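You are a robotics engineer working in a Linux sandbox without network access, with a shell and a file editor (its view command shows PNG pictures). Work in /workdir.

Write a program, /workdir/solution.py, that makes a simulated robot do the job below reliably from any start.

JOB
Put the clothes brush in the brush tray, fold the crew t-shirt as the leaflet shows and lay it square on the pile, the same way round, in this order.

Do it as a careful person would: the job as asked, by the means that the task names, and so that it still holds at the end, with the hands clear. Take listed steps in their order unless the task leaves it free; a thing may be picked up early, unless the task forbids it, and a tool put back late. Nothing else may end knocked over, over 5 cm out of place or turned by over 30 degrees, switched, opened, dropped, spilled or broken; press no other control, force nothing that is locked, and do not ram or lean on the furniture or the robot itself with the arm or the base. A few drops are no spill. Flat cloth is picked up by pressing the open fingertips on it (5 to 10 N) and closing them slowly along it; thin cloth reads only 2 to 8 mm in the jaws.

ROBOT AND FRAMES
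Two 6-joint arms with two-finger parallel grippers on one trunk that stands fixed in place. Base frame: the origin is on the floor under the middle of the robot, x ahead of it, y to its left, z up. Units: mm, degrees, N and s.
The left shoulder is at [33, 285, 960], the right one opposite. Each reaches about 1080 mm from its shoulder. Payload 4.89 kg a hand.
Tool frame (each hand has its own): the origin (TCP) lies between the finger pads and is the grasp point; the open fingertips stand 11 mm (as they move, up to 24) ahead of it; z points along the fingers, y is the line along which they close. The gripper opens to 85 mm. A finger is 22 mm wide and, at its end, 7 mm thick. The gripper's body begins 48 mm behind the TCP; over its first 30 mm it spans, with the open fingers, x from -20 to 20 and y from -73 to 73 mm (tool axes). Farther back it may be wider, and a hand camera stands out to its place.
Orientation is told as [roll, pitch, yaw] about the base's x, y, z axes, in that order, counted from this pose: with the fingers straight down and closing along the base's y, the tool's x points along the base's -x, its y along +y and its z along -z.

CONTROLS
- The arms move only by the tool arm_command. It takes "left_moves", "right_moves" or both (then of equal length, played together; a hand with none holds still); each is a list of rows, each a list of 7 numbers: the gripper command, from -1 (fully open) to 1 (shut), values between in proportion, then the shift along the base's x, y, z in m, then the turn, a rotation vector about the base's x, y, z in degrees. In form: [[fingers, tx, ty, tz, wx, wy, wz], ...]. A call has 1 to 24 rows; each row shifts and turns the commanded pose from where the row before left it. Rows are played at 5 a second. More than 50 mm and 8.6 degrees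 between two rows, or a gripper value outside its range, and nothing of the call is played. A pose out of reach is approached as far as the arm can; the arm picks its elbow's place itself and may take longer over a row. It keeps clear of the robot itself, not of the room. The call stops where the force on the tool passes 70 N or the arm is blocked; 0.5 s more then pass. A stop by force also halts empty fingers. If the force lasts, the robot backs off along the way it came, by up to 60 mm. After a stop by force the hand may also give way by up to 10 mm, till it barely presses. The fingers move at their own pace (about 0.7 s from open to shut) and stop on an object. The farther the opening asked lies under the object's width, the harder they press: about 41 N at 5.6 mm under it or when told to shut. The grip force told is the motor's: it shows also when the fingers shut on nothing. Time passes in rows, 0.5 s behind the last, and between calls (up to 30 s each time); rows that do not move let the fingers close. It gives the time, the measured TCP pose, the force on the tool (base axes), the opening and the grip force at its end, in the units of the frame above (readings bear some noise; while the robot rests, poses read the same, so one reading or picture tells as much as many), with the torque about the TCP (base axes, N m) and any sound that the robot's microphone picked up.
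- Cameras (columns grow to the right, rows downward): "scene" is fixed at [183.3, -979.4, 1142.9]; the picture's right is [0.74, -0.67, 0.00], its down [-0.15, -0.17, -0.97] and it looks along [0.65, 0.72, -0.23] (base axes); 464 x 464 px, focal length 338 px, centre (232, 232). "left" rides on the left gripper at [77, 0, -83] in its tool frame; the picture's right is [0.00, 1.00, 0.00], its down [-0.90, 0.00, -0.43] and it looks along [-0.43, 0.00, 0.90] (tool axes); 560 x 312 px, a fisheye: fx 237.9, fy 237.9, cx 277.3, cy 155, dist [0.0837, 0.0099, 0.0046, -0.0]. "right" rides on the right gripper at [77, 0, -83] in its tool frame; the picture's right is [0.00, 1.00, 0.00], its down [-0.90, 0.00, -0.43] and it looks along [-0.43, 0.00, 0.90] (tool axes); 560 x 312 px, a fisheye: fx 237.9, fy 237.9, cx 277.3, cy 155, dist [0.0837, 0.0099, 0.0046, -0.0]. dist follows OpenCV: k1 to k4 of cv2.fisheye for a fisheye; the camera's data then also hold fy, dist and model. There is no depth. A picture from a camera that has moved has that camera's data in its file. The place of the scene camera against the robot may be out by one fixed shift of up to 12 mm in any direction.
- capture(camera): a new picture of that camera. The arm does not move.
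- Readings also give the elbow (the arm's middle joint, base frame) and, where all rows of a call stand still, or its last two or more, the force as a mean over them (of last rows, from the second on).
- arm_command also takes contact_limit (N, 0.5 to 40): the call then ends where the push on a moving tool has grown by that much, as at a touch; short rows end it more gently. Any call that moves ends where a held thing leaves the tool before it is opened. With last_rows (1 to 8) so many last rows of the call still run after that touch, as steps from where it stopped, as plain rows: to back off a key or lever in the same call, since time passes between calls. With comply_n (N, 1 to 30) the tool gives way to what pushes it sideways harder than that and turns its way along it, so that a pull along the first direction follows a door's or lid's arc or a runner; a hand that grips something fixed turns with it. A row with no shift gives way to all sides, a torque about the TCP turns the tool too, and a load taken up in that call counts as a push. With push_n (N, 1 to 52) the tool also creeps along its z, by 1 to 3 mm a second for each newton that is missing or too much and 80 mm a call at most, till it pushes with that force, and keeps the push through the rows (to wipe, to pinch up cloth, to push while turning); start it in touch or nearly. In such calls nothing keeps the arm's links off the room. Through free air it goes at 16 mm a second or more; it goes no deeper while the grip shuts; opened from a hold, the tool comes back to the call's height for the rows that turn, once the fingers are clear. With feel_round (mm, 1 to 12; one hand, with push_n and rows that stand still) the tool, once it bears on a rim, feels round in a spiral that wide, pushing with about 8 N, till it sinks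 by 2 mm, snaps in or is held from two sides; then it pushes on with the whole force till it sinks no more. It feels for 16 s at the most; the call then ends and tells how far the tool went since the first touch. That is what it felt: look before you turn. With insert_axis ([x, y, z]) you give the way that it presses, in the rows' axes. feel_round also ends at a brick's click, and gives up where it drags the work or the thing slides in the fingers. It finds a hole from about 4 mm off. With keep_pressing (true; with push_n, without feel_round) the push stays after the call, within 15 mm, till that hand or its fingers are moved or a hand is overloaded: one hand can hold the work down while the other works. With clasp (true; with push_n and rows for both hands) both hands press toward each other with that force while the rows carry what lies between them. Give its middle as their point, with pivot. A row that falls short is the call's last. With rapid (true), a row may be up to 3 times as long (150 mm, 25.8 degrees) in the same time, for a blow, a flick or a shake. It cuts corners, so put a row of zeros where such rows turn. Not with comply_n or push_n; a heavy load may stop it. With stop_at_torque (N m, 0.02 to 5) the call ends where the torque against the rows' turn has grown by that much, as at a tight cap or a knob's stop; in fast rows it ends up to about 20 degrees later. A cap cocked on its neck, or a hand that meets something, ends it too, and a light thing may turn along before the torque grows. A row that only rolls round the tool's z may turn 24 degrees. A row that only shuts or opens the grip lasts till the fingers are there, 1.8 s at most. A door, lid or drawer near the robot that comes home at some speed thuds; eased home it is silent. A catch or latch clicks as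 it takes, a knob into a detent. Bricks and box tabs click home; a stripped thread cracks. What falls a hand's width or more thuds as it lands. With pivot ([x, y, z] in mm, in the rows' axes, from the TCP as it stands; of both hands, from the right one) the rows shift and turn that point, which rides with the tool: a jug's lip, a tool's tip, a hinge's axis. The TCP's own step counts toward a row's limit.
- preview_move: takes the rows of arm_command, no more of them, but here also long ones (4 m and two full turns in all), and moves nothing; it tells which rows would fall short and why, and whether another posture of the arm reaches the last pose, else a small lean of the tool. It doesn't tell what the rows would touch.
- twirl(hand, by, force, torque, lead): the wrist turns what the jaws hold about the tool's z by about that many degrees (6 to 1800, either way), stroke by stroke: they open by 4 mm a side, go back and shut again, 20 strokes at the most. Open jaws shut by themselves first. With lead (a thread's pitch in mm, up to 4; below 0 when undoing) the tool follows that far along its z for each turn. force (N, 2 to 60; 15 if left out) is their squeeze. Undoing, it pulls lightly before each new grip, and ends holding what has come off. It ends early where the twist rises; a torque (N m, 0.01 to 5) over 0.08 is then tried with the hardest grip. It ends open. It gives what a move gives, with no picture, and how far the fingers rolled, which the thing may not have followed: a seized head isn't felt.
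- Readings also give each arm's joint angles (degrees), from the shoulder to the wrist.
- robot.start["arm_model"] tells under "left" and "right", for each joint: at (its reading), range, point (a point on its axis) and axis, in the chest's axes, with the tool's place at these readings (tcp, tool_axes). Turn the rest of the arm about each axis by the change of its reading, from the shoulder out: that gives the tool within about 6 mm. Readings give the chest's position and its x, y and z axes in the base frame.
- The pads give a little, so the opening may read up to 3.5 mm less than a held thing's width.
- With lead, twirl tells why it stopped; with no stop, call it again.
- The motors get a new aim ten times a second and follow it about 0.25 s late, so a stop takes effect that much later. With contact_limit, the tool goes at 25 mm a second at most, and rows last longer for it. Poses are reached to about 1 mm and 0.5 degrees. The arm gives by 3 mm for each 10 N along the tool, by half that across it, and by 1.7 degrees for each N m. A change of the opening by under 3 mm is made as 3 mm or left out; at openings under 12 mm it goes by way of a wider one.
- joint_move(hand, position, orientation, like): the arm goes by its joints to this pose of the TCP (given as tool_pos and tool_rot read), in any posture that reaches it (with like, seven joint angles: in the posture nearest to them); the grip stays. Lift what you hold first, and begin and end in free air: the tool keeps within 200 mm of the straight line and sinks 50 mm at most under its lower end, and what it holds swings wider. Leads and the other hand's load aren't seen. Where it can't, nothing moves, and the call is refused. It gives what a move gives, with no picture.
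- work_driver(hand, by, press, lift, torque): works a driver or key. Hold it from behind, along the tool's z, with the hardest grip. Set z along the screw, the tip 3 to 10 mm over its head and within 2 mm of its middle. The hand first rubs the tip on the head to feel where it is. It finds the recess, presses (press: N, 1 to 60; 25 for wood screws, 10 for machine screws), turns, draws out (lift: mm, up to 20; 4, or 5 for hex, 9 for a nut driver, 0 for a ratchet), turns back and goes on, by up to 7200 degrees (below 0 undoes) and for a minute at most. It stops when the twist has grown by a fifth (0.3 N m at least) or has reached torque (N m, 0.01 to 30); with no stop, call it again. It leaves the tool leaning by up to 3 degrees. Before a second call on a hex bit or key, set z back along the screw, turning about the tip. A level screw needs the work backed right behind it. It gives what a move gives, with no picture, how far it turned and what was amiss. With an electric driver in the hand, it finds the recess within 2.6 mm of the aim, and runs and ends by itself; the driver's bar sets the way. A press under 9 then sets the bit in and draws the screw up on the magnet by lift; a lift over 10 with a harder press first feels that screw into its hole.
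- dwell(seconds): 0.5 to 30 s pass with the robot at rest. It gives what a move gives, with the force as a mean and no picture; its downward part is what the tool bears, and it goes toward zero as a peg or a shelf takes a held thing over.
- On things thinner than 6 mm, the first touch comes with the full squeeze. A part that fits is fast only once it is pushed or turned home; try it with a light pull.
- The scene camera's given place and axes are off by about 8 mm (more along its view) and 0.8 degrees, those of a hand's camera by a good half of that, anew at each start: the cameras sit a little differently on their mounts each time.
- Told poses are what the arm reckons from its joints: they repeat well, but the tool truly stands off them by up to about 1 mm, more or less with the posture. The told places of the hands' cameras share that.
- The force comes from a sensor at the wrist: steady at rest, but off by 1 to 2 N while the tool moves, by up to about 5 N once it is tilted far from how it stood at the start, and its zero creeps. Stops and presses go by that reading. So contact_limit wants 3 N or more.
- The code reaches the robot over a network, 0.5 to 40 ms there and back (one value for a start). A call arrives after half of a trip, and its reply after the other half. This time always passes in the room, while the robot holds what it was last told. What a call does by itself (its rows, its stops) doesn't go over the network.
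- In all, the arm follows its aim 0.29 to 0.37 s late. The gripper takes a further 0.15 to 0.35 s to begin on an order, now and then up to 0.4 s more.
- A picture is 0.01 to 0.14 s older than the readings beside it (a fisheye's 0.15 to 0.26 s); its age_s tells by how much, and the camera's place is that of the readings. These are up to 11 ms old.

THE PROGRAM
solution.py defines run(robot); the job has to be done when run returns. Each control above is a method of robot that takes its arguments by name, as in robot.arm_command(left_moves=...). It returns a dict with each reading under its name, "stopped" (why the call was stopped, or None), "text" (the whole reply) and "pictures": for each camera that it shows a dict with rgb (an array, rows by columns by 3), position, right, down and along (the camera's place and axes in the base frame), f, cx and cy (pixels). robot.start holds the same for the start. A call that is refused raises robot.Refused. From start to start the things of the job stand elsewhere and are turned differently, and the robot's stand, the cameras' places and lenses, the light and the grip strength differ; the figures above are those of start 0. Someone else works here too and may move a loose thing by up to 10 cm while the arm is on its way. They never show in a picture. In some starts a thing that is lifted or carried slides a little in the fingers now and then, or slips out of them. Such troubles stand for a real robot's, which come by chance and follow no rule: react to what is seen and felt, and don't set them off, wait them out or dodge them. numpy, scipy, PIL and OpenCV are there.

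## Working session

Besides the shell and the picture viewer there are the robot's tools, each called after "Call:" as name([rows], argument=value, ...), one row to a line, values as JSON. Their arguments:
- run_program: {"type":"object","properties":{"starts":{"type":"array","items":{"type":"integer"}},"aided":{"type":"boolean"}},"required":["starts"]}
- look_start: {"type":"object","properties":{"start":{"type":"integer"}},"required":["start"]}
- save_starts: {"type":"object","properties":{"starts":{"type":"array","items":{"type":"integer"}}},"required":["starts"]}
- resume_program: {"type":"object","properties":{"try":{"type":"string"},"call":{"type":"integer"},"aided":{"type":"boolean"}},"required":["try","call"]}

Start 0 reads:
t: 0.0
left_tool_pos: [591.3, 177.1, 1079.1]
left_tool_rot: [0.0, 0.0, -0.1]
left_ft_force: [0.0, 0.0, 0.0]
left_moment: [0.0, 0.0, 0.0]
left_finger_gap: 85.2
left_gripper_force: 0.1
left_joint angles: [11.3, 10.9, 0.0, 87.4, 98.3, 90.0, 11.2]
left_elbow: [137.1, 397.0, 1377.1]
right_tool_pos: [563.4, -229.0, 1067.2]
right_tool_rot: [0.0, 0.0, -0.1]
right_ft_force: [0.0, 0.0, 0.0]
right_moment: [0.0, 0.0, 0.0]
right_finger_gap: 85.2
right_gripper_force: 0.0
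right_joint angles: [6.4, 5.0, 0.0, 95.9, 100.9, 90.0, 6.5]
right_elbow: [96.0, -409.0, 1382.9]
chest position: [0.1, 0.0, 959.9]
chest axes: [[1.0, -0.0004, 0.0], [0.0004, 1.0, 0.0], [0.0, 0.0, 1.0]]
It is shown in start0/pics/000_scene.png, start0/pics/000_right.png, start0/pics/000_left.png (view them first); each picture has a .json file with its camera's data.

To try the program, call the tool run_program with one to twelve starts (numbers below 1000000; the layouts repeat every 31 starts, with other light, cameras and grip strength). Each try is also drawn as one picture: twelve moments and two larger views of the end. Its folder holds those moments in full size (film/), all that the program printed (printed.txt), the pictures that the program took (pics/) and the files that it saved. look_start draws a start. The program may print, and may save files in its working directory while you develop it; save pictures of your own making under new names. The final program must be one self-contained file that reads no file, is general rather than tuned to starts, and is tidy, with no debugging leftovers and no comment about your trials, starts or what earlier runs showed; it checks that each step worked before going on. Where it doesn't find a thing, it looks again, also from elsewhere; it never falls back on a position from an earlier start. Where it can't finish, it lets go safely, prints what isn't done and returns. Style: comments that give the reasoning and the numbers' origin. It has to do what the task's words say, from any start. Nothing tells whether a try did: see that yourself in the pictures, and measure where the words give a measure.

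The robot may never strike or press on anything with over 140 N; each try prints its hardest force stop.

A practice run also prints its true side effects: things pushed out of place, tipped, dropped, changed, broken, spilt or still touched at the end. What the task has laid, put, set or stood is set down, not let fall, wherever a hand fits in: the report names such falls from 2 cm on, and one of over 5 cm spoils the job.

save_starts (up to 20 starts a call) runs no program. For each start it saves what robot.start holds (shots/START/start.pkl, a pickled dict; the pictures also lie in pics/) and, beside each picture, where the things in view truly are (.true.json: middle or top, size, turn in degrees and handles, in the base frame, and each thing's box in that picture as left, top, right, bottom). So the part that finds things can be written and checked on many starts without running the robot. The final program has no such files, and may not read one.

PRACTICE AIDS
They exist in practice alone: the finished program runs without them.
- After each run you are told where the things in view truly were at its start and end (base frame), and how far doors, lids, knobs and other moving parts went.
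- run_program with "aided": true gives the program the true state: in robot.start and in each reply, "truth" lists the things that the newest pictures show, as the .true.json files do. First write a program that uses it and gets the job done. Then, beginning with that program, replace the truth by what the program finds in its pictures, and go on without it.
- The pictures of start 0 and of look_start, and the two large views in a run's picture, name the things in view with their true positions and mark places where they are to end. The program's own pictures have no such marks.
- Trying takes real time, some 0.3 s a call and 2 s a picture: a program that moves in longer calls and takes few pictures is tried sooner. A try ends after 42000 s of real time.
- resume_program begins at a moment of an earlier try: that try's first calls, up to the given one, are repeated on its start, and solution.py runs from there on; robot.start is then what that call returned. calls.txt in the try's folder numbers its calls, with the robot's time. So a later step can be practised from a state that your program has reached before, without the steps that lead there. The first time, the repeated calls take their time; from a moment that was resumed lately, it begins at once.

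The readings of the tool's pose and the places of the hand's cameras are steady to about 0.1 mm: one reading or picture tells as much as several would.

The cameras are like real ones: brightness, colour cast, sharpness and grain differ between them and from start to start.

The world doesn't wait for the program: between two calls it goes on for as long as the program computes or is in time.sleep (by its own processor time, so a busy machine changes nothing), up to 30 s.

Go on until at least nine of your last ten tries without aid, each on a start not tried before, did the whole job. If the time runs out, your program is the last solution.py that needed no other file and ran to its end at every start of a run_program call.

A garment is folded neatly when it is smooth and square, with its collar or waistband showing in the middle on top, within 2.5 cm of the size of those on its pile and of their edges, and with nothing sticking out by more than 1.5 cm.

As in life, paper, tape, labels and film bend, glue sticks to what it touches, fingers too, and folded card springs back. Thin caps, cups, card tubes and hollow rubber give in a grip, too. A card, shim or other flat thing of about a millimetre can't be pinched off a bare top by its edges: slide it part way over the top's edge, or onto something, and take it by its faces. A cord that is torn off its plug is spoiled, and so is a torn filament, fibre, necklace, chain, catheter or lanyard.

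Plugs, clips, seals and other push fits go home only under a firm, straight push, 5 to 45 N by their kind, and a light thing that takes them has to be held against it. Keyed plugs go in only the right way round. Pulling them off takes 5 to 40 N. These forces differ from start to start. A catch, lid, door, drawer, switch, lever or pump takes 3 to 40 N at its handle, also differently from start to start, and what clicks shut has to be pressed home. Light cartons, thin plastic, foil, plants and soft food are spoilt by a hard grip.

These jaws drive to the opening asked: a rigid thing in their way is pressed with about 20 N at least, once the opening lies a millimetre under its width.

```bash
cd /workdir; ls -laR . | head -50; for f in start0/pics/*.json; do echo $f; cat $f; echo; done; nproc; free -g; python3 -V; pip list 2>/dev/null
```

```text
.:
total 16
drwxr-xr-x  4 agent agent 4096 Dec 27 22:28 .
drwxr-xr-x 22 root  root  4096 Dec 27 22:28 ..
drwxr-xr-x  2 agent agent 4096 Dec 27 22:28 pics
drwxr-xr-x  3 agent agent 4096 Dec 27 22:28 start0

./pics:
total 8
drwxr-xr-x 2 agent agent 4096 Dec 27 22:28 .
drwxr-xr-x 4 agent agent 4096 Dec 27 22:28 ..

./start0:
total 12
drwxr-xr-x 3 agent agent 4096 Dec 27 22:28 .
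drwxr-xr-x 4 agent agent 4096 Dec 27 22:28 ..
drwxr-xr-x 2 agent agent 4096 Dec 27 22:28 pics

./start0/pics:
total 764
drwxr-xr-x 2 agent agent   4096 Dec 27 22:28 .
drwxr-xr-x 3 agent agent   4096 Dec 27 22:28 ..
-rw-r--r-- 1 agent agent    266 Jan  1  1970 000_left.json
-rw-r--r-- 1 agent agent 218978 Jan  1  1970 000_left.png
-rw-r--r-- 1 agent agent    268 Jan  1  1970 000_right.json
-rw-r--r-- 1 agent agent 208558 Jan  1  1970 000_right.png
-rw-r--r-- 1 agent agent    197 Jan  1  1970 000_scene.json
-rw-r--r-- 1 agent agent 330214 Jan  1  1970 000_scene.png
start0/pics/000_left.json
{"position": [514.6, 176.1, 1162.4], "right": [0.0016, 1.0, 0.0001], "down": [0.9018, -0.0015, 0.4322], "along": [0.4322, -0.0006, -0.9018], "f": 237.9, "cx": 277.3, "cy": 155.0, "fy": 237.9, "dist": [0.0837, 0.0099, 0.0046, -0.0], "model": "fisheye", "age_s": 0.22}
start0/pics/000_right.json
{"position": [485.8, -228.6, 1150.6], "right": [0.0017, 1.0, 0.0001], "down": [0.9023, -0.0016, 0.4313], "along": [0.4312, -0.0006, -0.9023], "f": 237.9, "cx": 277.3, "cy": 155.0, "fy": 237.9, "dist": [0.0837, 0.0099, 0.0046, -0.0], "model": "fisheye", "age_s": 0.193}
start0/pics/000_scene.json
{"position": [183.3, -979.4, 1142.9], "right": [0.7434, -0.6688, 0.0], "down": [-0.1546, -0.1718, -0.9729], "along": [0.6507, 0.7233, -0.2311], "f": 337.7, "cx": 232.0, "cy": 232.0, "age_s": 0.033}
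2
               total        used        free      shared  buff/cache   available
Mem:               3           0           3           0           0           3
Swap:              0           0           0
Python 3.13.15
```

View /workdir/start0/pics/000_scene.png

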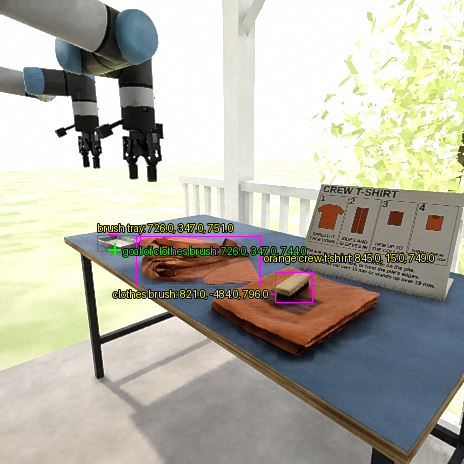

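View /workdir/start0/pics/000_right.png

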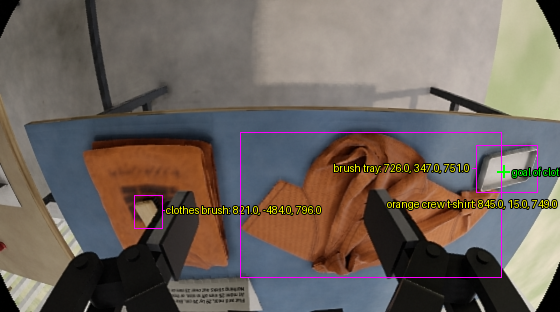

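View /workdir/start0/pics/000_left.png

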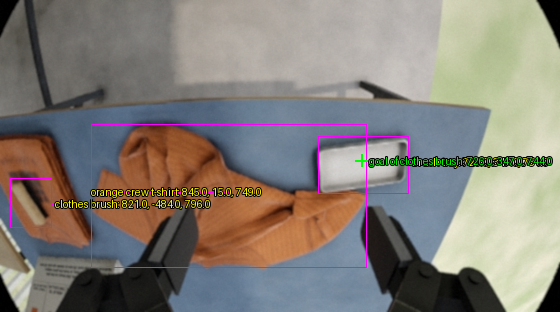

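Call:
save_starts(starts=[0,1,2,3,4,5,6,7,8,9,10,11,12,13,14,15,16,17,18,19])

```text
shots/0: start.pkl, pics/000_scene.true.json, pics/000_right.true.json, pics/000_left.true.json
shots/1: start.pkl, pics/000_scene.true.json, pics/000_right.true.json, pics/000_left.true.json
shots/2: start.pkl, pics/000_scene.true.json, pics/000_right.true.json, pics/000_left.true.json
shots/3: start.pkl, pics/000_scene.true.json, pics/000_right.true.json, pics/000_left.true.json
shots/4: start.pkl, pics/000_scene.true.json, pics/000_right.true.json, pics/000_left.true.json
shots/5: start.pkl, pics/000_scene.true.json, pics/000_right.true.json, pics/000_left.true.json
shots/6: start.pkl, pics/000_scene.true.json, pics/000_right.true.json, pics/000_left.true.json
shots/7: start.pkl, pics/000_scene.true.json, pics/000_right.true.json, pics/000_left.true.json
shots/8: start.pkl, pics/000_scene.true.json, pics/000_right.true.json, pics/000_left.true.json
shots/9: start.pkl, pics/000_scene.true.json, pics/000_right.true.json, pics/000_left.true.json
shots/10: start.pkl, pics/000_scene.true.json, pics/000_right.true.json, pics/000_left.true.json
shots/11: start.pkl, pics/000_scene.true.json, pics/000_right.true.json, pics/000_left.true.json
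shots/12: start.pkl, pics/000_scene.true.json, pics/000_right.true.json, pics/000_left.true.json
shots/13: start.pkl, pics/000_scene.true.json, pics/000_right.true.json, pics/000_left.true.json
shots/14: start.pkl, pics/000_scene.true.json, pics/000_right.true.json, pics/000_left.true.json
shots/15: start.pkl, pics/000_scene.true.json, pics/000_right.true.json, pics/000_left.true.json
shots/16: start.pkl, pics/000_scene.true.json, pics/000_right.true.json, pics/000_left.true.json
shots/17: start.pkl, pics/000_scene.true.json, pics/000_right.true.json, pics/000_left.true.json
shots/18: start.pkl, pics/000_scene.true.json, pics/000_right.true.json, pics/000_left.true.json
shots/19: start.pkl, pics/000_scene.true.json, pics/000_right.true.json, pics/000_left.true.json
```

Call:
look_start(start=1)

```text
t: 0.0
left_tool_pos: [517.3, 328.0, 1095.2]
left_tool_rot: [0.0, 0.0, 0.0]
left_ft_force: [0.0, 0.0, 0.0]
left_moment: [0.0, 0.0, 0.0]
left_finger_gap: 85.1
left_gripper_force: 0.1
left_joint angles: [-5.3, -5.8, 0.0, 102.4, 96.7, 90.0, -5.4]
left_elbow: [18.1, 409.0, 1382.9]
right_tool_pos: [545.6, -127.4, 1020.4]
right_tool_rot: [0.0, 0.0, 0.0]
right_ft_force: [0.0, 0.0, 0.0]
right_moment: [0.0, 0.0, 0.0]
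right_finger_gap: 85.1
right_gripper_force: 0.0
right_joint angles: [17.4, 10.3, 0.0, 96.8, 107.2, 90.0, 17.4]
right_elbow: [131.1, -391.1, 1378.0]
chest position: [-0.1, -0.0, 960.0]
chest axes: [[1.0, -0.0004, 0.0], [0.0004, 1.0, 0.0], [0.0, 0.0, 1.0]]
pictures: runs/002_start1/pics/000_scene.png, runs/002_start1/pics/000_right.png, runs/002_start1/pics/000_left.png
```

Call:
save_starts(starts=[20,21,22,23,24,25,26,27,28,29,30,31,32])

```text
shots/20: start.pkl, pics/000_scene.true.json, pics/000_right.true.json, pics/000_left.true.json
shots/21: start.pkl, pics/000_scene.true.json, pics/000_right.true.json, pics/000_left.true.json
shots/22: start.pkl, pics/000_scene.true.json, pics/000_right.true.json, pics/000_left.true.json
shots/23: start.pkl, pics/000_scene.true.json, pics/000_right.true.json, pics/000_left.true.json
shots/24: start.pkl, pics/000_scene.true.json, pics/000_right.true.json, pics/000_left.true.json
shots/25: start.pkl, pics/000_scene.true.json, pics/000_right.true.json, pics/000_left.true.json
shots/26: start.pkl, pics/000_scene.true.json, pics/000_right.true.json, pics/000_left.true.json
shots/27: start.pkl, pics/000_scene.true.json, pics/000_right.true.json, pics/000_left.true.json
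shots/28: start.pkl, pics/000_scene.true.json, pics/000_right.true.json, pics/000_left.true.json
shots/29: start.pkl, pics/000_scene.true.json, pics/000_right.true.json, pics/000_left.true.json
shots/30: start.pkl, pics/000_scene.true.json, pics/000_right.true.json, pics/000_left.true.json
shots/31: start.pkl, pics/000_scene.true.json, pics/000_right.true.json, pics/000_left.true.json
shots/32: start.pkl, pics/000_scene.true.json, pics/000_right.true.json, pics/000_left.true.json
```

```bash
cd /workdir; mkdir -p v; cat > mont.py <<'E'
import sys,cv2,numpy as np
def mont(ims,cols,path,labels=None,scale=1):
    ims=[cv2.resize(i,None,fx=scale,fy=scale,interpolation=cv2.INTER_AREA if scale<1 else cv2.INTER_CUBIC) if scale!=1 else i.copy() for i in ims]
    h=max(i.shape[0] for i in ims);w=max(i.shape[1] for i in ims)
    rows=(len(ims)+cols-1)//cols
    M=np.zeros((rows*h,cols*w,3),np.uint8)
    for k,i in enumerate(ims):
        if i.ndim==2:i=cv2.cvtColor(i,cv2.COLOR_GRAY2BGR)
        if labels: 
            cv2.putText(i,str(labels[k]),(4,18),0,0.6,(0,0,0),4);cv2.putText(i,str(labels[k]),(4,18),0,0.6,(0,255,255),1)
        M[k//cols*h:k//cols*h+i.shape[0],k%cols*w:k%cols*w+i.shape[1]]=i
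    cv2.imwrite(path,M)
if __name__=='__main__':
    out,cols,scale=sys.argv[1],int(sys.argv[2]),float(sys.argv[3])
    fs=sys.argv[4:]
    mont([cv2.imread(f) for f in fs],cols,out,[f.split('/')[-1][:-4] for f in fs],scale)
E
python3 -c "
from mont import *
for a in (0,12,24):
    r=list(range(a,min(a+12,33)))
    mont([cv2.imread(f'shots/{i}/pics/000_scene.png') for i in r],4,f'v/scene{a}.png',r)
    mont([cv2.imread(f'shots/{i}/pics/000_right.png') for i in r],3,f'v/right{a}.png',r)
    mont([cv2.imread(f'shots/{i}/pics/000_left.png') for i in r],3,f'v/left{a}.png',r)
"
python3 - <<'E'
import json
for i in range(33):
    T={}
    for c in ('scene','left','right'):
        for t in json.load(open(f'/workdir/shots/{i}/pics/000_{c}.true.json'))['things']:
            t.pop('box',None);T[t['name']]=t
    print(i)
    for n,t in T.items():
        t.pop('name');print('   ',n,str(t).replace('.0','').replace("'",''))
E
```

```text
0
    clothes brush {centre: [821, -484, 796], size: [42, 130, 33], yaw: -78, tilt: 0, foot_top_z: [779, 812]}
    crew tray {top: [726, 347, 744], size: [89, 174], yaw: 8}
    orange crew t-shirt {centre: [845, 15, 749], corners: [[871, -317, 742], [1051, 138, 742], [805, 370, 742], [650, -110, 742]], top_z: 811, own_corners: [[927, -86, 775], [772, 81, 765], [892, -300, 741], [832, 367, 741]], lies_open: 0.5, neck: [1032, 58, 742]}
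    brush tray {centre: [726, 347, 751], size: [95, 180, 22], yaw: 8, tilt: 0, foot_top_z: [740, 762]}
1
    clothes brush {centre: [838, -384, 796], size: [42, 130, 33], yaw: -85, tilt: 0, foot_top_z: [779, 812]}
    crew tray {top: [698, 391, 744], size: [89, 174], yaw: -21}
    orange crew t-shirt {centre: [845, 115, 749], corners: [[871, -217, 742], [1051, 238, 742], [805, 470, 742], [650, -10, 742]], top_z: 811, own_corners: [[927, 14, 775], [772, 181, 765], [892, -200, 741], [832, 467, 741]], lies_open: 0.5, neck: [1032, 158, 742]}
    brush tray {centre: [698, 391, 751], size: [95, 180, 22], yaw: -21, tilt: 0, foot_top_z: [740, 762]}
2
    clothes brush {centre: [843, -310, 796], size: [42, 130, 33], yaw: -86, tilt: 0, foot_top_z: [779, 812]}
    crew tray {top: [677, 456, 744], size: [89, 174], yaw: -1}
    orange crew t-shirt {centre: [845, 215, 749], corners: [[871, -117, 742], [1051, 338, 742], [806, 570, 742], [650, 90, 742]], top_z: 811, own_corners: [[927, 114, 775], [772, 281, 765], [892, -100, 741], [833, 567, 741]], lies_open: 0.5, neck: [1032, 258, 742]}
    brush tray {centre: [677, 456, 751], size: [95, 180, 22], yaw: -1, tilt: 0, foot_top_z: [740, 762]}
3
    clothes brush {centre: [850, -380, 796], size: [42, 130, 33], yaw: -81, tilt: 0, foot_top_z: [779, 812]}
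    crew tray {top: [694, 403, 744], size: [89, 174], yaw: -16}
    orange crew t-shirt {centre: [845, 115, 749], corners: [[871, -217, 742], [1051, 238, 742], [805, 470, 742], [650, -10, 742]], top_z: 811, own_corners: [[927, 14, 775], [772, 181, 765], [892, -200, 741], [832, 467, 741]], lies_open: 0.5, neck: [1032, 158, 742]}
    brush tray {centre: [694, 403, 751], size: [95, 180, 22], yaw: -16, tilt: 0, foot_top_z: [740, 762]}
    folded crew t-shirt {centre: [866, -392, 749], size: [286, 372, 20], yaw: -94, tilt: 0, foot_top_z: [736, 762]}
4
    clothes brush {centre: [848, -448, 796], size: [42, 130, 33], yaw: -90, tilt: 0, foot_top_z: [779, 812]}
    crew tray {top: [707, 310, 744], size: [89, 174], yaw: 8}
    orange crew t-shirt {centre: [845, 65, 749], corners: [[871, -267, 742], [1051, 188, 742], [805, 420, 742], [650, -60, 742]], top_z: 811, own_corners: [[927, -36, 775], [772, 131, 765], [892, -250, 741], [832, 417, 741]], lies_open: 0.5, neck: [1032, 108, 742]}
    brush tray {centre: [707, 310, 751], size: [95, 180, 22], yaw: 8, tilt: 0, foot_top_z: [740, 762]}
5
    clothes brush {centre: [846, -402, 796], size: [42, 130, 33], yaw: -69, tilt: 0, foot_top_z: [779, 812]}
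    crew tray {top: [697, 404, 744], size: [89, 174], yaw: -22}
    orange crew t-shirt {centre: [845, 115, 749], corners: [[871, -217, 742], [1051, 238, 742], [805, 470, 742], [650, -10, 742]], top_z: 811, own_corners: [[927, 14, 775], [772, 181, 765], [892, -200, 741], [832, 467, 741]], lies_open: 0.5, neck: [1032, 158, 742]}
    brush tray {centre: [697, 404, 751], size: [95, 180, 22], yaw: -22, tilt: 0, foot_top_z: [740, 762]}
6
    clothes brush {centre: [890, -364, 796], size: [42, 130, 33], yaw: -67, tilt: 0, foot_top_z: [779, 812]}
    crew tray {top: [753, 386, 744], size: [89, 174], yaw: -7}
    orange crew t-shirt {centre: [895, 165, 749], corners: [[921, -167, 742], [1101, 288, 742], [856, 520, 742], [700, 40, 742]], top_z: 811, own_corners: [[977, 64, 775], [822, 231, 765], [942, -150, 741], [882, 517, 741]], lies_open: 0.5, neck: [1082, 208, 742]}
    brush tray {centre: [753, 386, 751], size: [95, 180, 22], yaw: -7, tilt: 0, foot_top_z: [740, 762]}
7
    clothes brush {centre: [830, -501, 796], size: [42, 130, 33], yaw: -73, tilt: 0, foot_top_z: [779, 812]}
    crew tray {top: [720, 348, 744], size: [89, 174], yaw: 1}
    orange crew t-shirt {centre: [845, 15, 749], corners: [[871, -317, 742], [1051, 138, 742], [805, 370, 742], [650, -110, 742]], top_z: 811, own_corners: [[927, -86, 775], [772, 81, 765], [892, -300, 741], [832, 367, 741]], lies_open: 0.5, neck: [1032, 58, 742]}
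    brush tray {centre: [720, 348, 751], size: [95, 180, 22], yaw: 1, tilt: 0, foot_top_z: [740, 762]}
    folded crew t-shirt {centre: [845, -501, 749], size: [286, 372, 20], yaw: -86, tilt: 0, foot_top_z: [736, 762]}
8
    clothes brush {centre: [807, -301, 796], size: [42, 130, 33], yaw: -76, tilt: 0, foot_top_z: [779, 812]}
    crew tray {top: [690, 407, 744], size: [89, 174], yaw: -2}
    orange crew t-shirt {centre: [845, 215, 749], corners: [[871, -117, 742], [1051, 338, 742], [806, 570, 742], [650, 90, 742]], top_z: 811, own_corners: [[927, 114, 775], [772, 281, 765], [892, -100, 741], [833, 567, 741]], lies_open: 0.5, neck: [1032, 258, 742]}
    brush tray {centre: [690, 407, 751], size: [95, 180, 22], yaw: -2, tilt: 0, foot_top_z: [740, 762]}
9
    clothes brush {centre: [833, -436, 796], size: [42, 130, 33], yaw: -76, tilt: 0, foot_top_z: [779, 812]}
    crew tray {top: [684, 375, 744], size: [89, 174], yaw: 11}
    orange crew t-shirt {centre: [845, 65, 749], corners: [[871, -267, 742], [1051, 188, 742], [805, 420, 742], [650, -60, 742]], top_z: 811, own_corners: [[927, -36, 775], [772, 131, 765], [892, -250, 741], [832, 417, 741]], lies_open: 0.5, neck: [1032, 108, 742]}
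    brush tray {centre: [684, 375, 751], size: [95, 180, 22], yaw: 11, tilt: 0, foot_top_z: [740, 762]}
    folded crew t-shirt {centre: [848, -441, 749], size: [286, 372, 20], yaw: -90, tilt: 0, foot_top_z: [736, 762]}
10
    clothes brush {centre: [876, -371, 796], size: [42, 130, 33], yaw: -83, tilt: 0, foot_top_z: [779, 812]}
    crew tray {top: [755, 383, 744], size: [89, 174], yaw: -20}
    orange crew t-shirt {centre: [895, 115, 749], corners: [[921, -217, 742], [1101, 238, 742], [855, 470, 742], [700, -10, 742]], top_z: 811, own_corners: [[977, 14, 775], [822, 181, 765], [942, -200, 741], [882, 467, 741]], lies_open: 0.5, neck: [1082, 158, 742]}
    brush tray {centre: [755, 383, 751], size: [95, 180, 22], yaw: -20, tilt: 0, foot_top_z: [740, 762]}
11
    clothes brush {centre: [845, -322, 796], size: [42, 130, 33], yaw: -64, tilt: 0, foot_top_z: [779, 812]}
    crew tray {top: [680, 484, 744], size: [89, 174], yaw: -3}
    orange crew t-shirt {centre: [845, 215, 749], corners: [[871, -117, 742], [1051, 338, 742], [806, 570, 742], [650, 90, 742]], top_z: 811, own_corners: [[927, 114, 775], [772, 281, 765], [892, -100, 741], [833, 567, 741]], lies_open: 0.5, neck: [1032, 258, 742]}
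    brush tray {centre: [680, 484, 751], size: [95, 180, 22], yaw: -3, tilt: 0, foot_top_z: [740, 762]}
12
    clothes brush {centre: [833, -392, 796], size: [42, 130, 33], yaw: -69, tilt: 0, foot_top_z: [779, 812]}
    crew tray {top: [722, 433, 744], size: [89, 174], yaw: -9}
    orange crew t-shirt {centre: [845, 115, 749], corners: [[871, -217, 742], [1051, 238, 742], [805, 470, 742], [650, -10, 742]], top_z: 811, own_corners: [[927, 14, 775], [772, 181, 765], [892, -200, 741], [832, 467, 741]], lies_open: 0.5, neck: [1032, 158, 742]}
    brush tray {centre: [722, 433, 751], size: [95, 180, 22], yaw: -9, tilt: 0, foot_top_z: [740, 762]}
13
    clothes brush {centre: [910, -349, 796], size: [42, 130, 33], yaw: -76, tilt: 0, foot_top_z: [779, 812]}
    crew tray {top: [736, 390, 744], size: [89, 174], yaw: -1}
    orange crew t-shirt {centre: [895, 165, 749], corners: [[921, -167, 742], [1101, 288, 742], [856, 520, 742], [700, 40, 742]], top_z: 811, own_corners: [[977, 64, 775], [822, 231, 765], [942, -150, 741], [882, 517, 741]], lies_open: 0.5, neck: [1082, 208, 742]}
    brush tray {centre: [736, 390, 751], size: [95, 180, 22], yaw: -1, tilt: 0, foot_top_z: [740, 762]}
14
    clothes brush {centre: [859, -419, 796], size: [42, 130, 33], yaw: -72, tilt: 0, foot_top_z: [779, 812]}
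    crew tray {top: [677, 416, 744], size: [89, 174], yaw: -6}
    orange crew t-shirt {centre: [845, 115, 749], corners: [[871, -217, 742], [1051, 238, 742], [805, 470, 742], [650, -10, 742]], top_z: 811, own_corners: [[927, 14, 775], [772, 181, 765], [892, -200, 741], [832, 467, 741]], lies_open: 0.5, neck: [1032, 158, 742]}
    brush tray {centre: [677, 416, 751], size: [95, 180, 22], yaw: -6, tilt: 0, foot_top_z: [740, 762]}
15
    clothes brush {centre: [850, -349, 796], size: [42, 130, 33], yaw: -70, tilt: 0, foot_top_z: [779, 812]}
    crew tray {top: [696, 421, 744], size: [89, 174], yaw: 18}
    orange crew t-shirt {centre: [845, 165, 749], corners: [[871, -167, 742], [1051, 288, 742], [806, 520, 742], [650, 40, 742]], top_z: 811, own_corners: [[927, 64, 775], [772, 231, 765], [892, -150, 741], [832, 517, 741]], lies_open: 0.5, neck: [1032, 208, 742]}
    brush tray {centre: [696, 421, 751], size: [95, 180, 22], yaw: 18, tilt: 0, foot_top_z: [740, 762]}
    folded crew t-shirt {centre: [866, -346, 749], size: [286, 372, 20], yaw: -84, tilt: 0, foot_top_z: [736, 762]}
16
    clothes brush {centre: [839, -410, 796], size: [42, 130, 33], yaw: -69, tilt: 0, foot_top_z: [779, 812]}
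    crew tray {top: [709, 420, 744], size: [89, 174], yaw: 2}
    orange crew t-shirt {centre: [845, 115, 749], corners: [[871, -217, 742], [1051, 238, 742], [805, 470, 742], [650, -10, 742]], top_z: 811, own_corners: [[927, 14, 775], [772, 181, 765], [892, -200, 741], [832, 467, 741]], lies_open: 0.5, neck: [1032, 158, 742]}
    brush tray {centre: [709, 420, 751], size: [95, 180, 22], yaw: 2, tilt: 0, foot_top_z: [740, 762]}
    folded crew t-shirt {centre: [854, -408, 749], size: [286, 372, 20], yaw: -82, tilt: 0, foot_top_z: [736, 762]}
17
    clothes brush {centre: [825, -364, 796], size: [42, 130, 33], yaw: -77, tilt: 0, foot_top_z: [779, 812]}
    crew tray {top: [724, 458, 744], size: [89, 174], yaw: -3}
    orange crew t-shirt {centre: [845, 165, 749], corners: [[871, -167, 742], [1051, 288, 742], [806, 520, 742], [650, 40, 742]], top_z: 811, own_corners: [[927, 64, 775], [772, 231, 765], [892, -150, 741], [832, 517, 741]], lies_open: 0.5, neck: [1032, 208, 742]}
    brush tray {centre: [724, 458, 751], size: [95, 180, 22], yaw: -3, tilt: 0, foot_top_z: [740, 762]}
    folded crew t-shirt {centre: [836, -376, 769], size: [286, 372, 20], yaw: -87, tilt: 0, foot_top_z: [760, 779]}
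18
    clothes brush {centre: [852, -478, 796], size: [42, 130, 33], yaw: -81, tilt: 0, foot_top_z: [779, 812]}
    crew tray {top: [727, 351, 744], size: [89, 174], yaw: 7}
    orange crew t-shirt {centre: [845, 15, 749], corners: [[871, -317, 742], [1051, 138, 742], [805, 370, 742], [650, -110, 742]], top_z: 811, own_corners: [[927, -86, 775], [772, 81, 765], [892, -300, 741], [832, 367, 741]], lies_open: 0.5, neck: [1032, 58, 742]}
    brush tray {centre: [727, 351, 751], size: [95, 180, 22], yaw: 7, tilt: 0, foot_top_z: [740, 762]}
19
    clothes brush {centre: [851, -472, 796], size: [42, 130, 33], yaw: -82, tilt: 0, foot_top_z: [779, 812]}
    crew tray {top: [709, 315, 744], size: [89, 174], yaw: 10}
    orange crew t-shirt {centre: [845, 65, 749], corners: [[871, -267, 742], [1051, 188, 742], [805, 420, 742], [650, -60, 742]], top_z: 811, own_corners: [[927, -36, 775], [772, 131, 765], [892, -250, 741], [832, 417, 741]], lies_open: 0.5, neck: [1032, 108, 742]}
    brush tray {centre: [709, 315, 751], size: [95, 180, 22], yaw: 10, tilt: 0, foot_top_z: [740, 762]}
20
    clothes brush {centre: [830, -426, 796], size: [42, 130, 33], yaw: -81, tilt: 0, foot_top_z: [779, 812]}
    crew tray {top: [705, 331, 744], size: [89, 174], yaw: 7}
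    orange crew t-shirt {centre: [845, 65, 749], corners: [[871, -267, 742], [1051, 188, 742], [805, 420, 742], [650, -60, 742]], top_z: 811, own_corners: [[927, -36, 775], [772, 131, 765], [892, -250, 741], [832, 417, 741]], lies_open: 0.5, neck: [1032, 108, 742]}
    brush tray {centre: [705, 331, 751], size: [95, 180, 22], yaw: 7, tilt: 0, foot_top_z: [740, 762]}
    folded crew t-shirt {centre: [846, -437, 749], size: [286, 372, 20], yaw: -94, tilt: 0, foot_top_z: [736, 762]}
21
    clothes brush {centre: [818, -299, 796], size: [42, 130, 33], yaw: -77, tilt: 0, foot_top_z: [779, 812]}
    crew tray {top: [690, 419, 744], size: [89, 174], yaw: -6}
    orange crew t-shirt {centre: [845, 215, 749], corners: [[871, -117, 742], [1051, 338, 742], [806, 570, 742], [650, 90, 742]], top_z: 811, own_corners: [[927, 114, 775], [772, 281, 765], [892, -100, 741], [833, 567, 741]], lies_open: 0.5, neck: [1032, 258, 742]}
    brush tray {centre: [690, 419, 751], size: [95, 180, 22], yaw: -6, tilt: 0, foot_top_z: [740, 762]}
    folded crew t-shirt {centre: [836, -306, 749], size: [286, 372, 20], yaw: -91, tilt: 0, foot_top_z: [736, 762]}
22
    clothes brush {centre: [836, -458, 796], size: [42, 130, 33], yaw: -83, tilt: 0, foot_top_z: [779, 812]}
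    crew tray {top: [679, 296, 744], size: [89, 174], yaw: -5}
    orange crew t-shirt {centre: [845, 65, 749], corners: [[871, -267, 742], [1051, 188, 742], [805, 421, 742], [650, -60, 742]], top_z: 811, own_corners: [[927, -36, 775], [772, 131, 765], [892, -249, 741], [832, 418, 741]], lies_open: 0.5, neck: [1032, 109, 742]}
    brush tray {centre: [679, 296, 751], size: [95, 180, 22], yaw: -5, tilt: 0, foot_top_z: [740, 762]}
23
    clothes brush {centre: [876, -315, 796], size: [42, 130, 33], yaw: -75, tilt: 0, foot_top_z: [779, 812]}
    crew tray {top: [746, 529, 744], size: [89, 174], yaw: -17}
    orange crew t-shirt {centre: [895, 215, 749], corners: [[921, -117, 742], [1101, 338, 742], [856, 570, 742], [700, 90, 742]], top_z: 811, own_corners: [[977, 114, 775], [822, 281, 765], [942, -100, 741], [883, 567, 741]], lies_open: 0.5, neck: [1082, 258, 742]}
    brush tray {centre: [746, 529, 751], size: [95, 180, 22], yaw: -17, tilt: 0, foot_top_z: [740, 762]}
24
    clothes brush {centre: [855, -376, 796], size: [42, 130, 33], yaw: -80, tilt: 0, foot_top_z: [779, 812]}
    crew tray {top: [707, 481, 744], size: [89, 174], yaw: -3}
    orange crew t-shirt {centre: [845, 165, 749], corners: [[871, -167, 742], [1051, 288, 742], [806, 520, 742], [650, 40, 742]], top_z: 811, own_corners: [[927, 64, 775], [772, 231, 765], [892, -150, 741], [832, 517, 741]], lies_open: 0.5, neck: [1032, 208, 742]}
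    brush tray {centre: [707, 481, 751], size: [95, 180, 22], yaw: -3, tilt: 0, foot_top_z: [740, 762]}
    folded crew t-shirt {centre: [871, -386, 749], size: [286, 372, 20], yaw: -93, tilt: 0, foot_top_z: [736, 762]}
25
    clothes brush {centre: [842, -513, 796], size: [42, 130, 33], yaw: -90, tilt: 0, foot_top_z: [779, 812]}
    crew tray {top: [689, 237, 744], size: [89, 174], yaw: 5}
    orange crew t-shirt {centre: [845, 15, 749], corners: [[871, -317, 742], [1051, 138, 742], [805, 371, 742], [650, -110, 742]], top_z: 811, own_corners: [[927, -86, 775], [772, 81, 765], [892, -299, 741], [832, 368, 741]], lies_open: 0.5, neck: [1032, 59, 742]}
    brush tray {centre: [689, 237, 751], size: [95, 180, 22], yaw: 5, tilt: 0, foot_top_z: [740, 762]}
26
    clothes brush {centre: [839, -356, 796], size: [42, 130, 33], yaw: -82, tilt: 0, foot_top_z: [779, 812]}
    crew tray {top: [702, 456, 744], size: [89, 174], yaw: -13}
    orange crew t-shirt {centre: [845, 165, 749], corners: [[871, -167, 742], [1051, 288, 742], [806, 520, 742], [650, 40, 742]], top_z: 811, own_corners: [[927, 64, 775], [772, 231, 765], [892, -150, 741], [832, 517, 741]], lies_open: 0.5, neck: [1032, 208, 742]}
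    brush tray {centre: [702, 456, 751], size: [95, 180, 22], yaw: -13, tilt: 0, foot_top_z: [740, 762]}
27
    clothes brush {centre: [882, -360, 796], size: [42, 130, 33], yaw: -85, tilt: 0, foot_top_z: [779, 812]}
    crew tray {top: [720, 358, 744], size: [89, 174], yaw: 3}
    orange crew t-shirt {centre: [895, 165, 749], corners: [[921, -167, 742], [1101, 288, 742], [856, 520, 742], [700, 40, 742]], top_z: 811, own_corners: [[977, 64, 775], [822, 231, 765], [942, -150, 741], [882, 517, 741]], lies_open: 0.5, neck: [1082, 208, 742]}
    brush tray {centre: [720, 358, 751], size: [95, 180, 22], yaw: 3, tilt: 0, foot_top_z: [740, 762]}
28
    clothes brush {centre: [828, -461, 796], size: [42, 130, 33], yaw: -69, tilt: 0, foot_top_z: [779, 812]}
    crew tray {top: [679, 234, 744], size: [89, 174], yaw: -2}
    orange crew t-shirt {centre: [845, 65, 749], corners: [[871, -267, 742], [1051, 188, 742], [805, 421, 742], [650, -60, 742]], top_z: 811, own_corners: [[927, -36, 775], [772, 131, 765], [892, -249, 741], [832, 418, 741]], lies_open: 0.5, neck: [1032, 109, 742]}
    brush tray {centre: [679, 234, 751], size: [95, 180, 22], yaw: -2, tilt: 0, foot_top_z: [740, 762]}
29
    clothes brush {centre: [827, -479, 796], size: [42, 130, 33], yaw: -78, tilt: 0, foot_top_z: [779, 812]}
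    crew tray {top: [688, 275, 744], size: [89, 174], yaw: 11}
    orange crew t-shirt {centre: [845, 65, 749], corners: [[871, -267, 742], [1051, 188, 742], [805, 421, 742], [650, -60, 742]], top_z: 811, own_corners: [[927, -36, 775], [772, 131, 765], [892, -249, 741], [832, 418, 741]], lies_open: 0.5, neck: [1032, 109, 742]}
    brush tray {centre: [688, 275, 751], size: [95, 180, 22], yaw: 11, tilt: 0, foot_top_z: [740, 762]}
30
    clothes brush {centre: [830, -426, 796], size: [42, 130, 33], yaw: -77, tilt: 0, foot_top_z: [779, 812]}
    crew tray {top: [708, 443, 744], size: [89, 174], yaw: 8}
    orange crew t-shirt {centre: [845, 115, 749], corners: [[871, -217, 742], [1051, 238, 742], [805, 470, 742], [650, -10, 742]], top_z: 811, own_corners: [[927, 14, 775], [772, 181, 765], [892, -200, 741], [832, 467, 741]], lies_open: 0.5, neck: [1032, 158, 742]}
    brush tray {centre: [708, 443, 751], size: [95, 180, 22], yaw: 8, tilt: 0, foot_top_z: [740, 762]}
    folded crew t-shirt {centre: [847, -433, 749], size: [286, 372, 20], yaw: -90, tilt: 0, foot_top_z: [736, 762]}
31
    clothes brush {centre: [821, -484, 796], size: [42, 130, 33], yaw: -78, tilt: 0, foot_top_z: [779, 812]}
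    crew tray {top: [726, 347, 744], size: [89, 174], yaw: 8}
    orange crew t-shirt {centre: [845, 15, 749], corners: [[871, -317, 742], [1051, 138, 742], [805, 370, 742], [650, -110, 742]], top_z: 811, own_corners: [[927, -86, 775], [772, 81, 765], [892, -300, 741], [832, 367, 741]], lies_open: 0.5, neck: [1032, 58, 742]}
    brush tray {centre: [726, 347, 751], size: [95, 180, 22], yaw: 8, tilt: 0, foot_top_z: [740, 762]}
32
    clothes brush {centre: [839, -383, 796], size: [42, 130, 33], yaw: -85, tilt: 0, foot_top_z: [779, 812]}
    crew tray {top: [698, 391, 744], size: [89, 174], yaw: -21}
    orange crew t-shirt {centre: [845, 115, 749], corners: [[871, -217, 742], [1051, 238, 742], [805, 471, 742], [650, -10, 742]], top_z: 811, own_corners: [[927, 14, 775], [772, 181, 765], [892, -199, 741], [832, 468, 741]], lies_open: 0.5, neck: [1032, 159, 742]}
    brush tray {centre: [698, 391, 751], size: [95, 180, 22], yaw: -21, tilt: 0, foot_top_z: [740, 762]}
```

View /workdir/v/scene0.png

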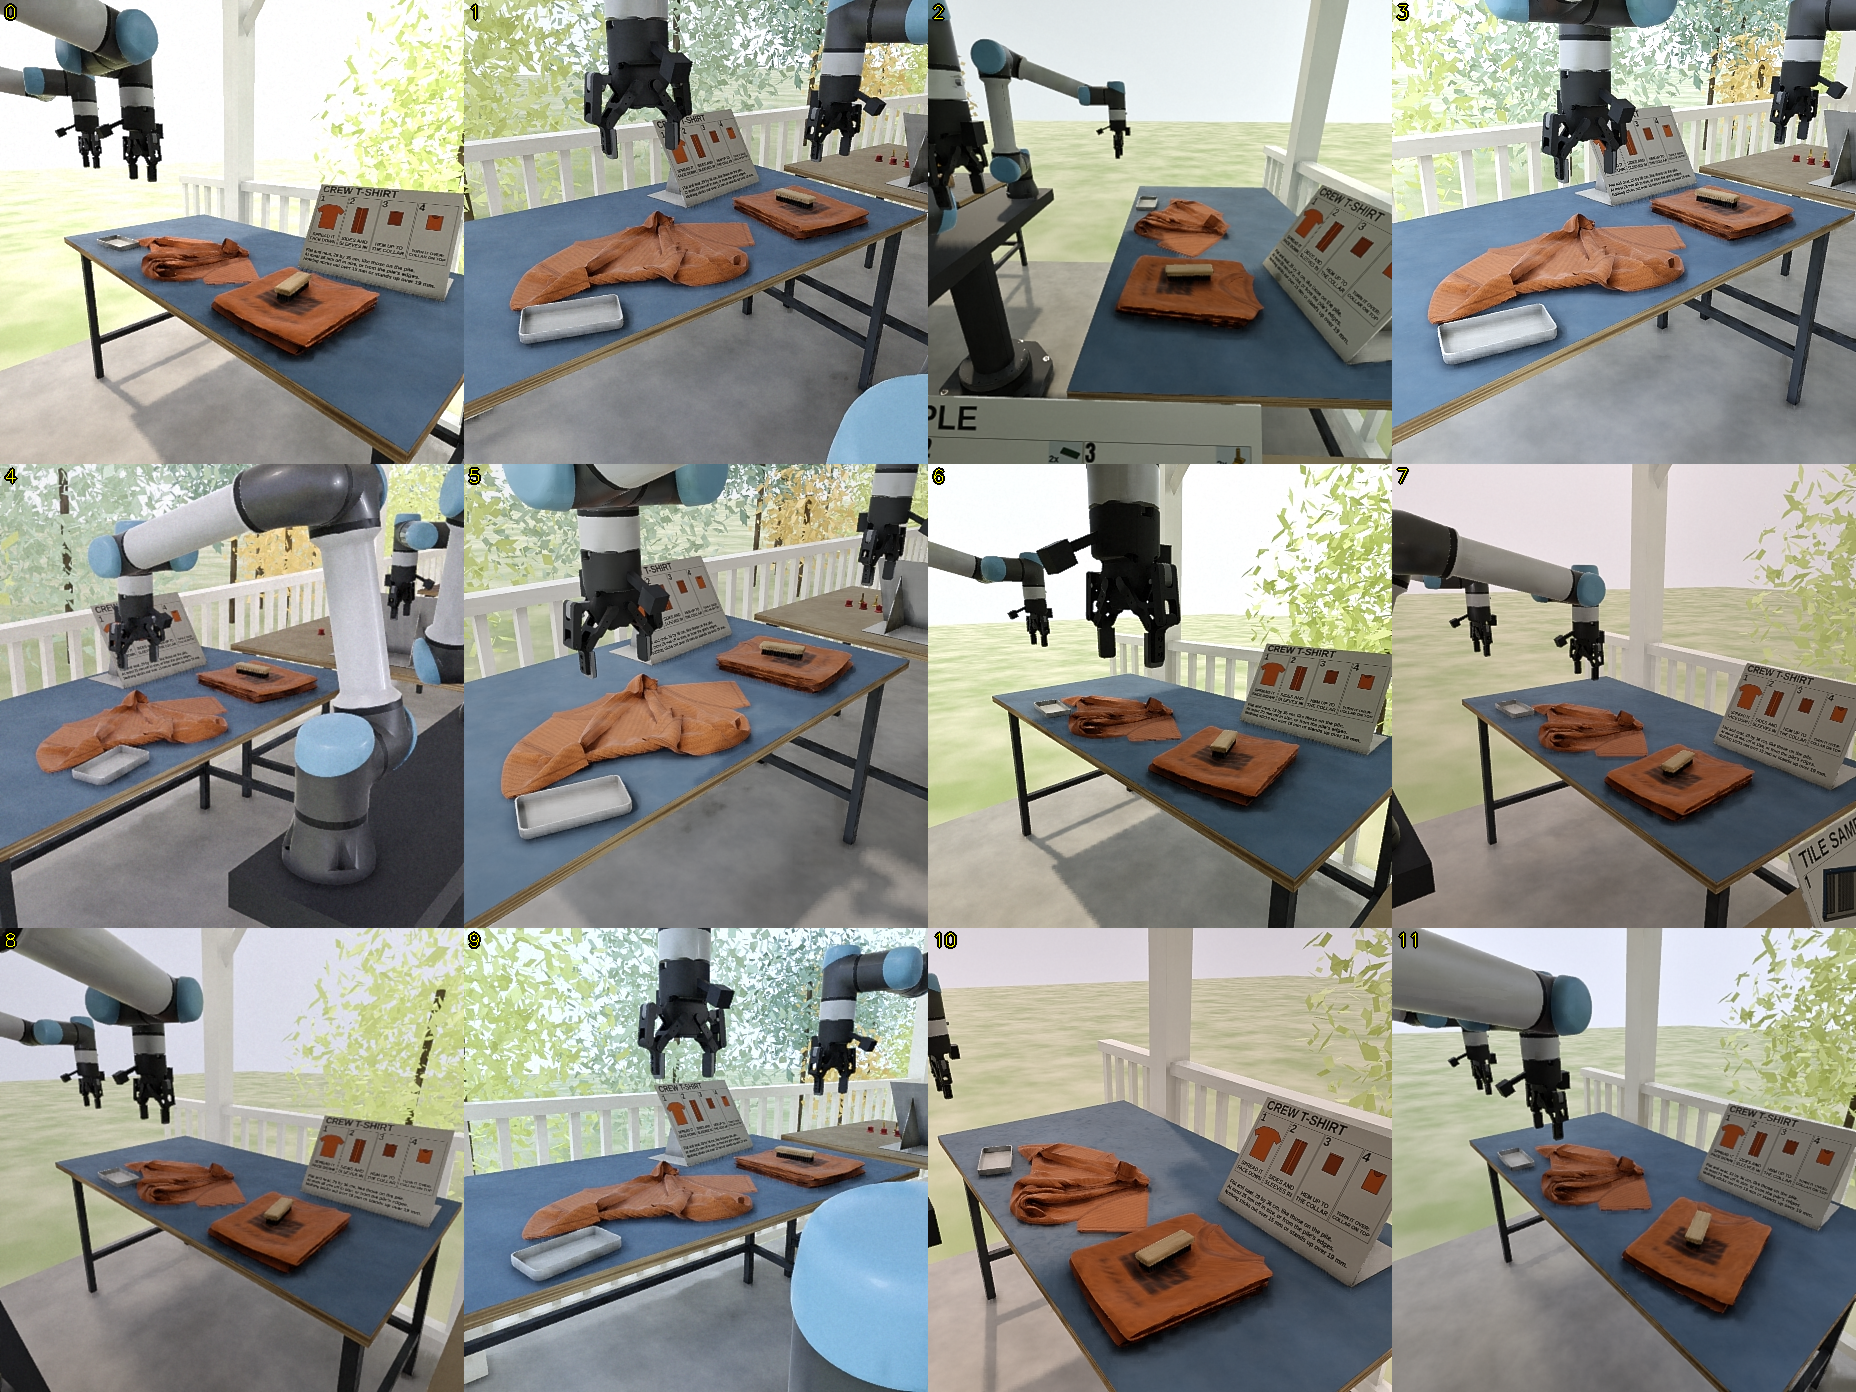

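```bash
cd /workdir; python3 -c "
from mont import *
im=cv2.imread('shots/10/pics/000_scene.png')[160:370,280:464]
im2=cv2.imread('shots/0/pics/000_scene.png')[170:310,290:464]
mont([im,im2],2,'v/leaf.png',None,5)
"
```

```text
(no output)
```

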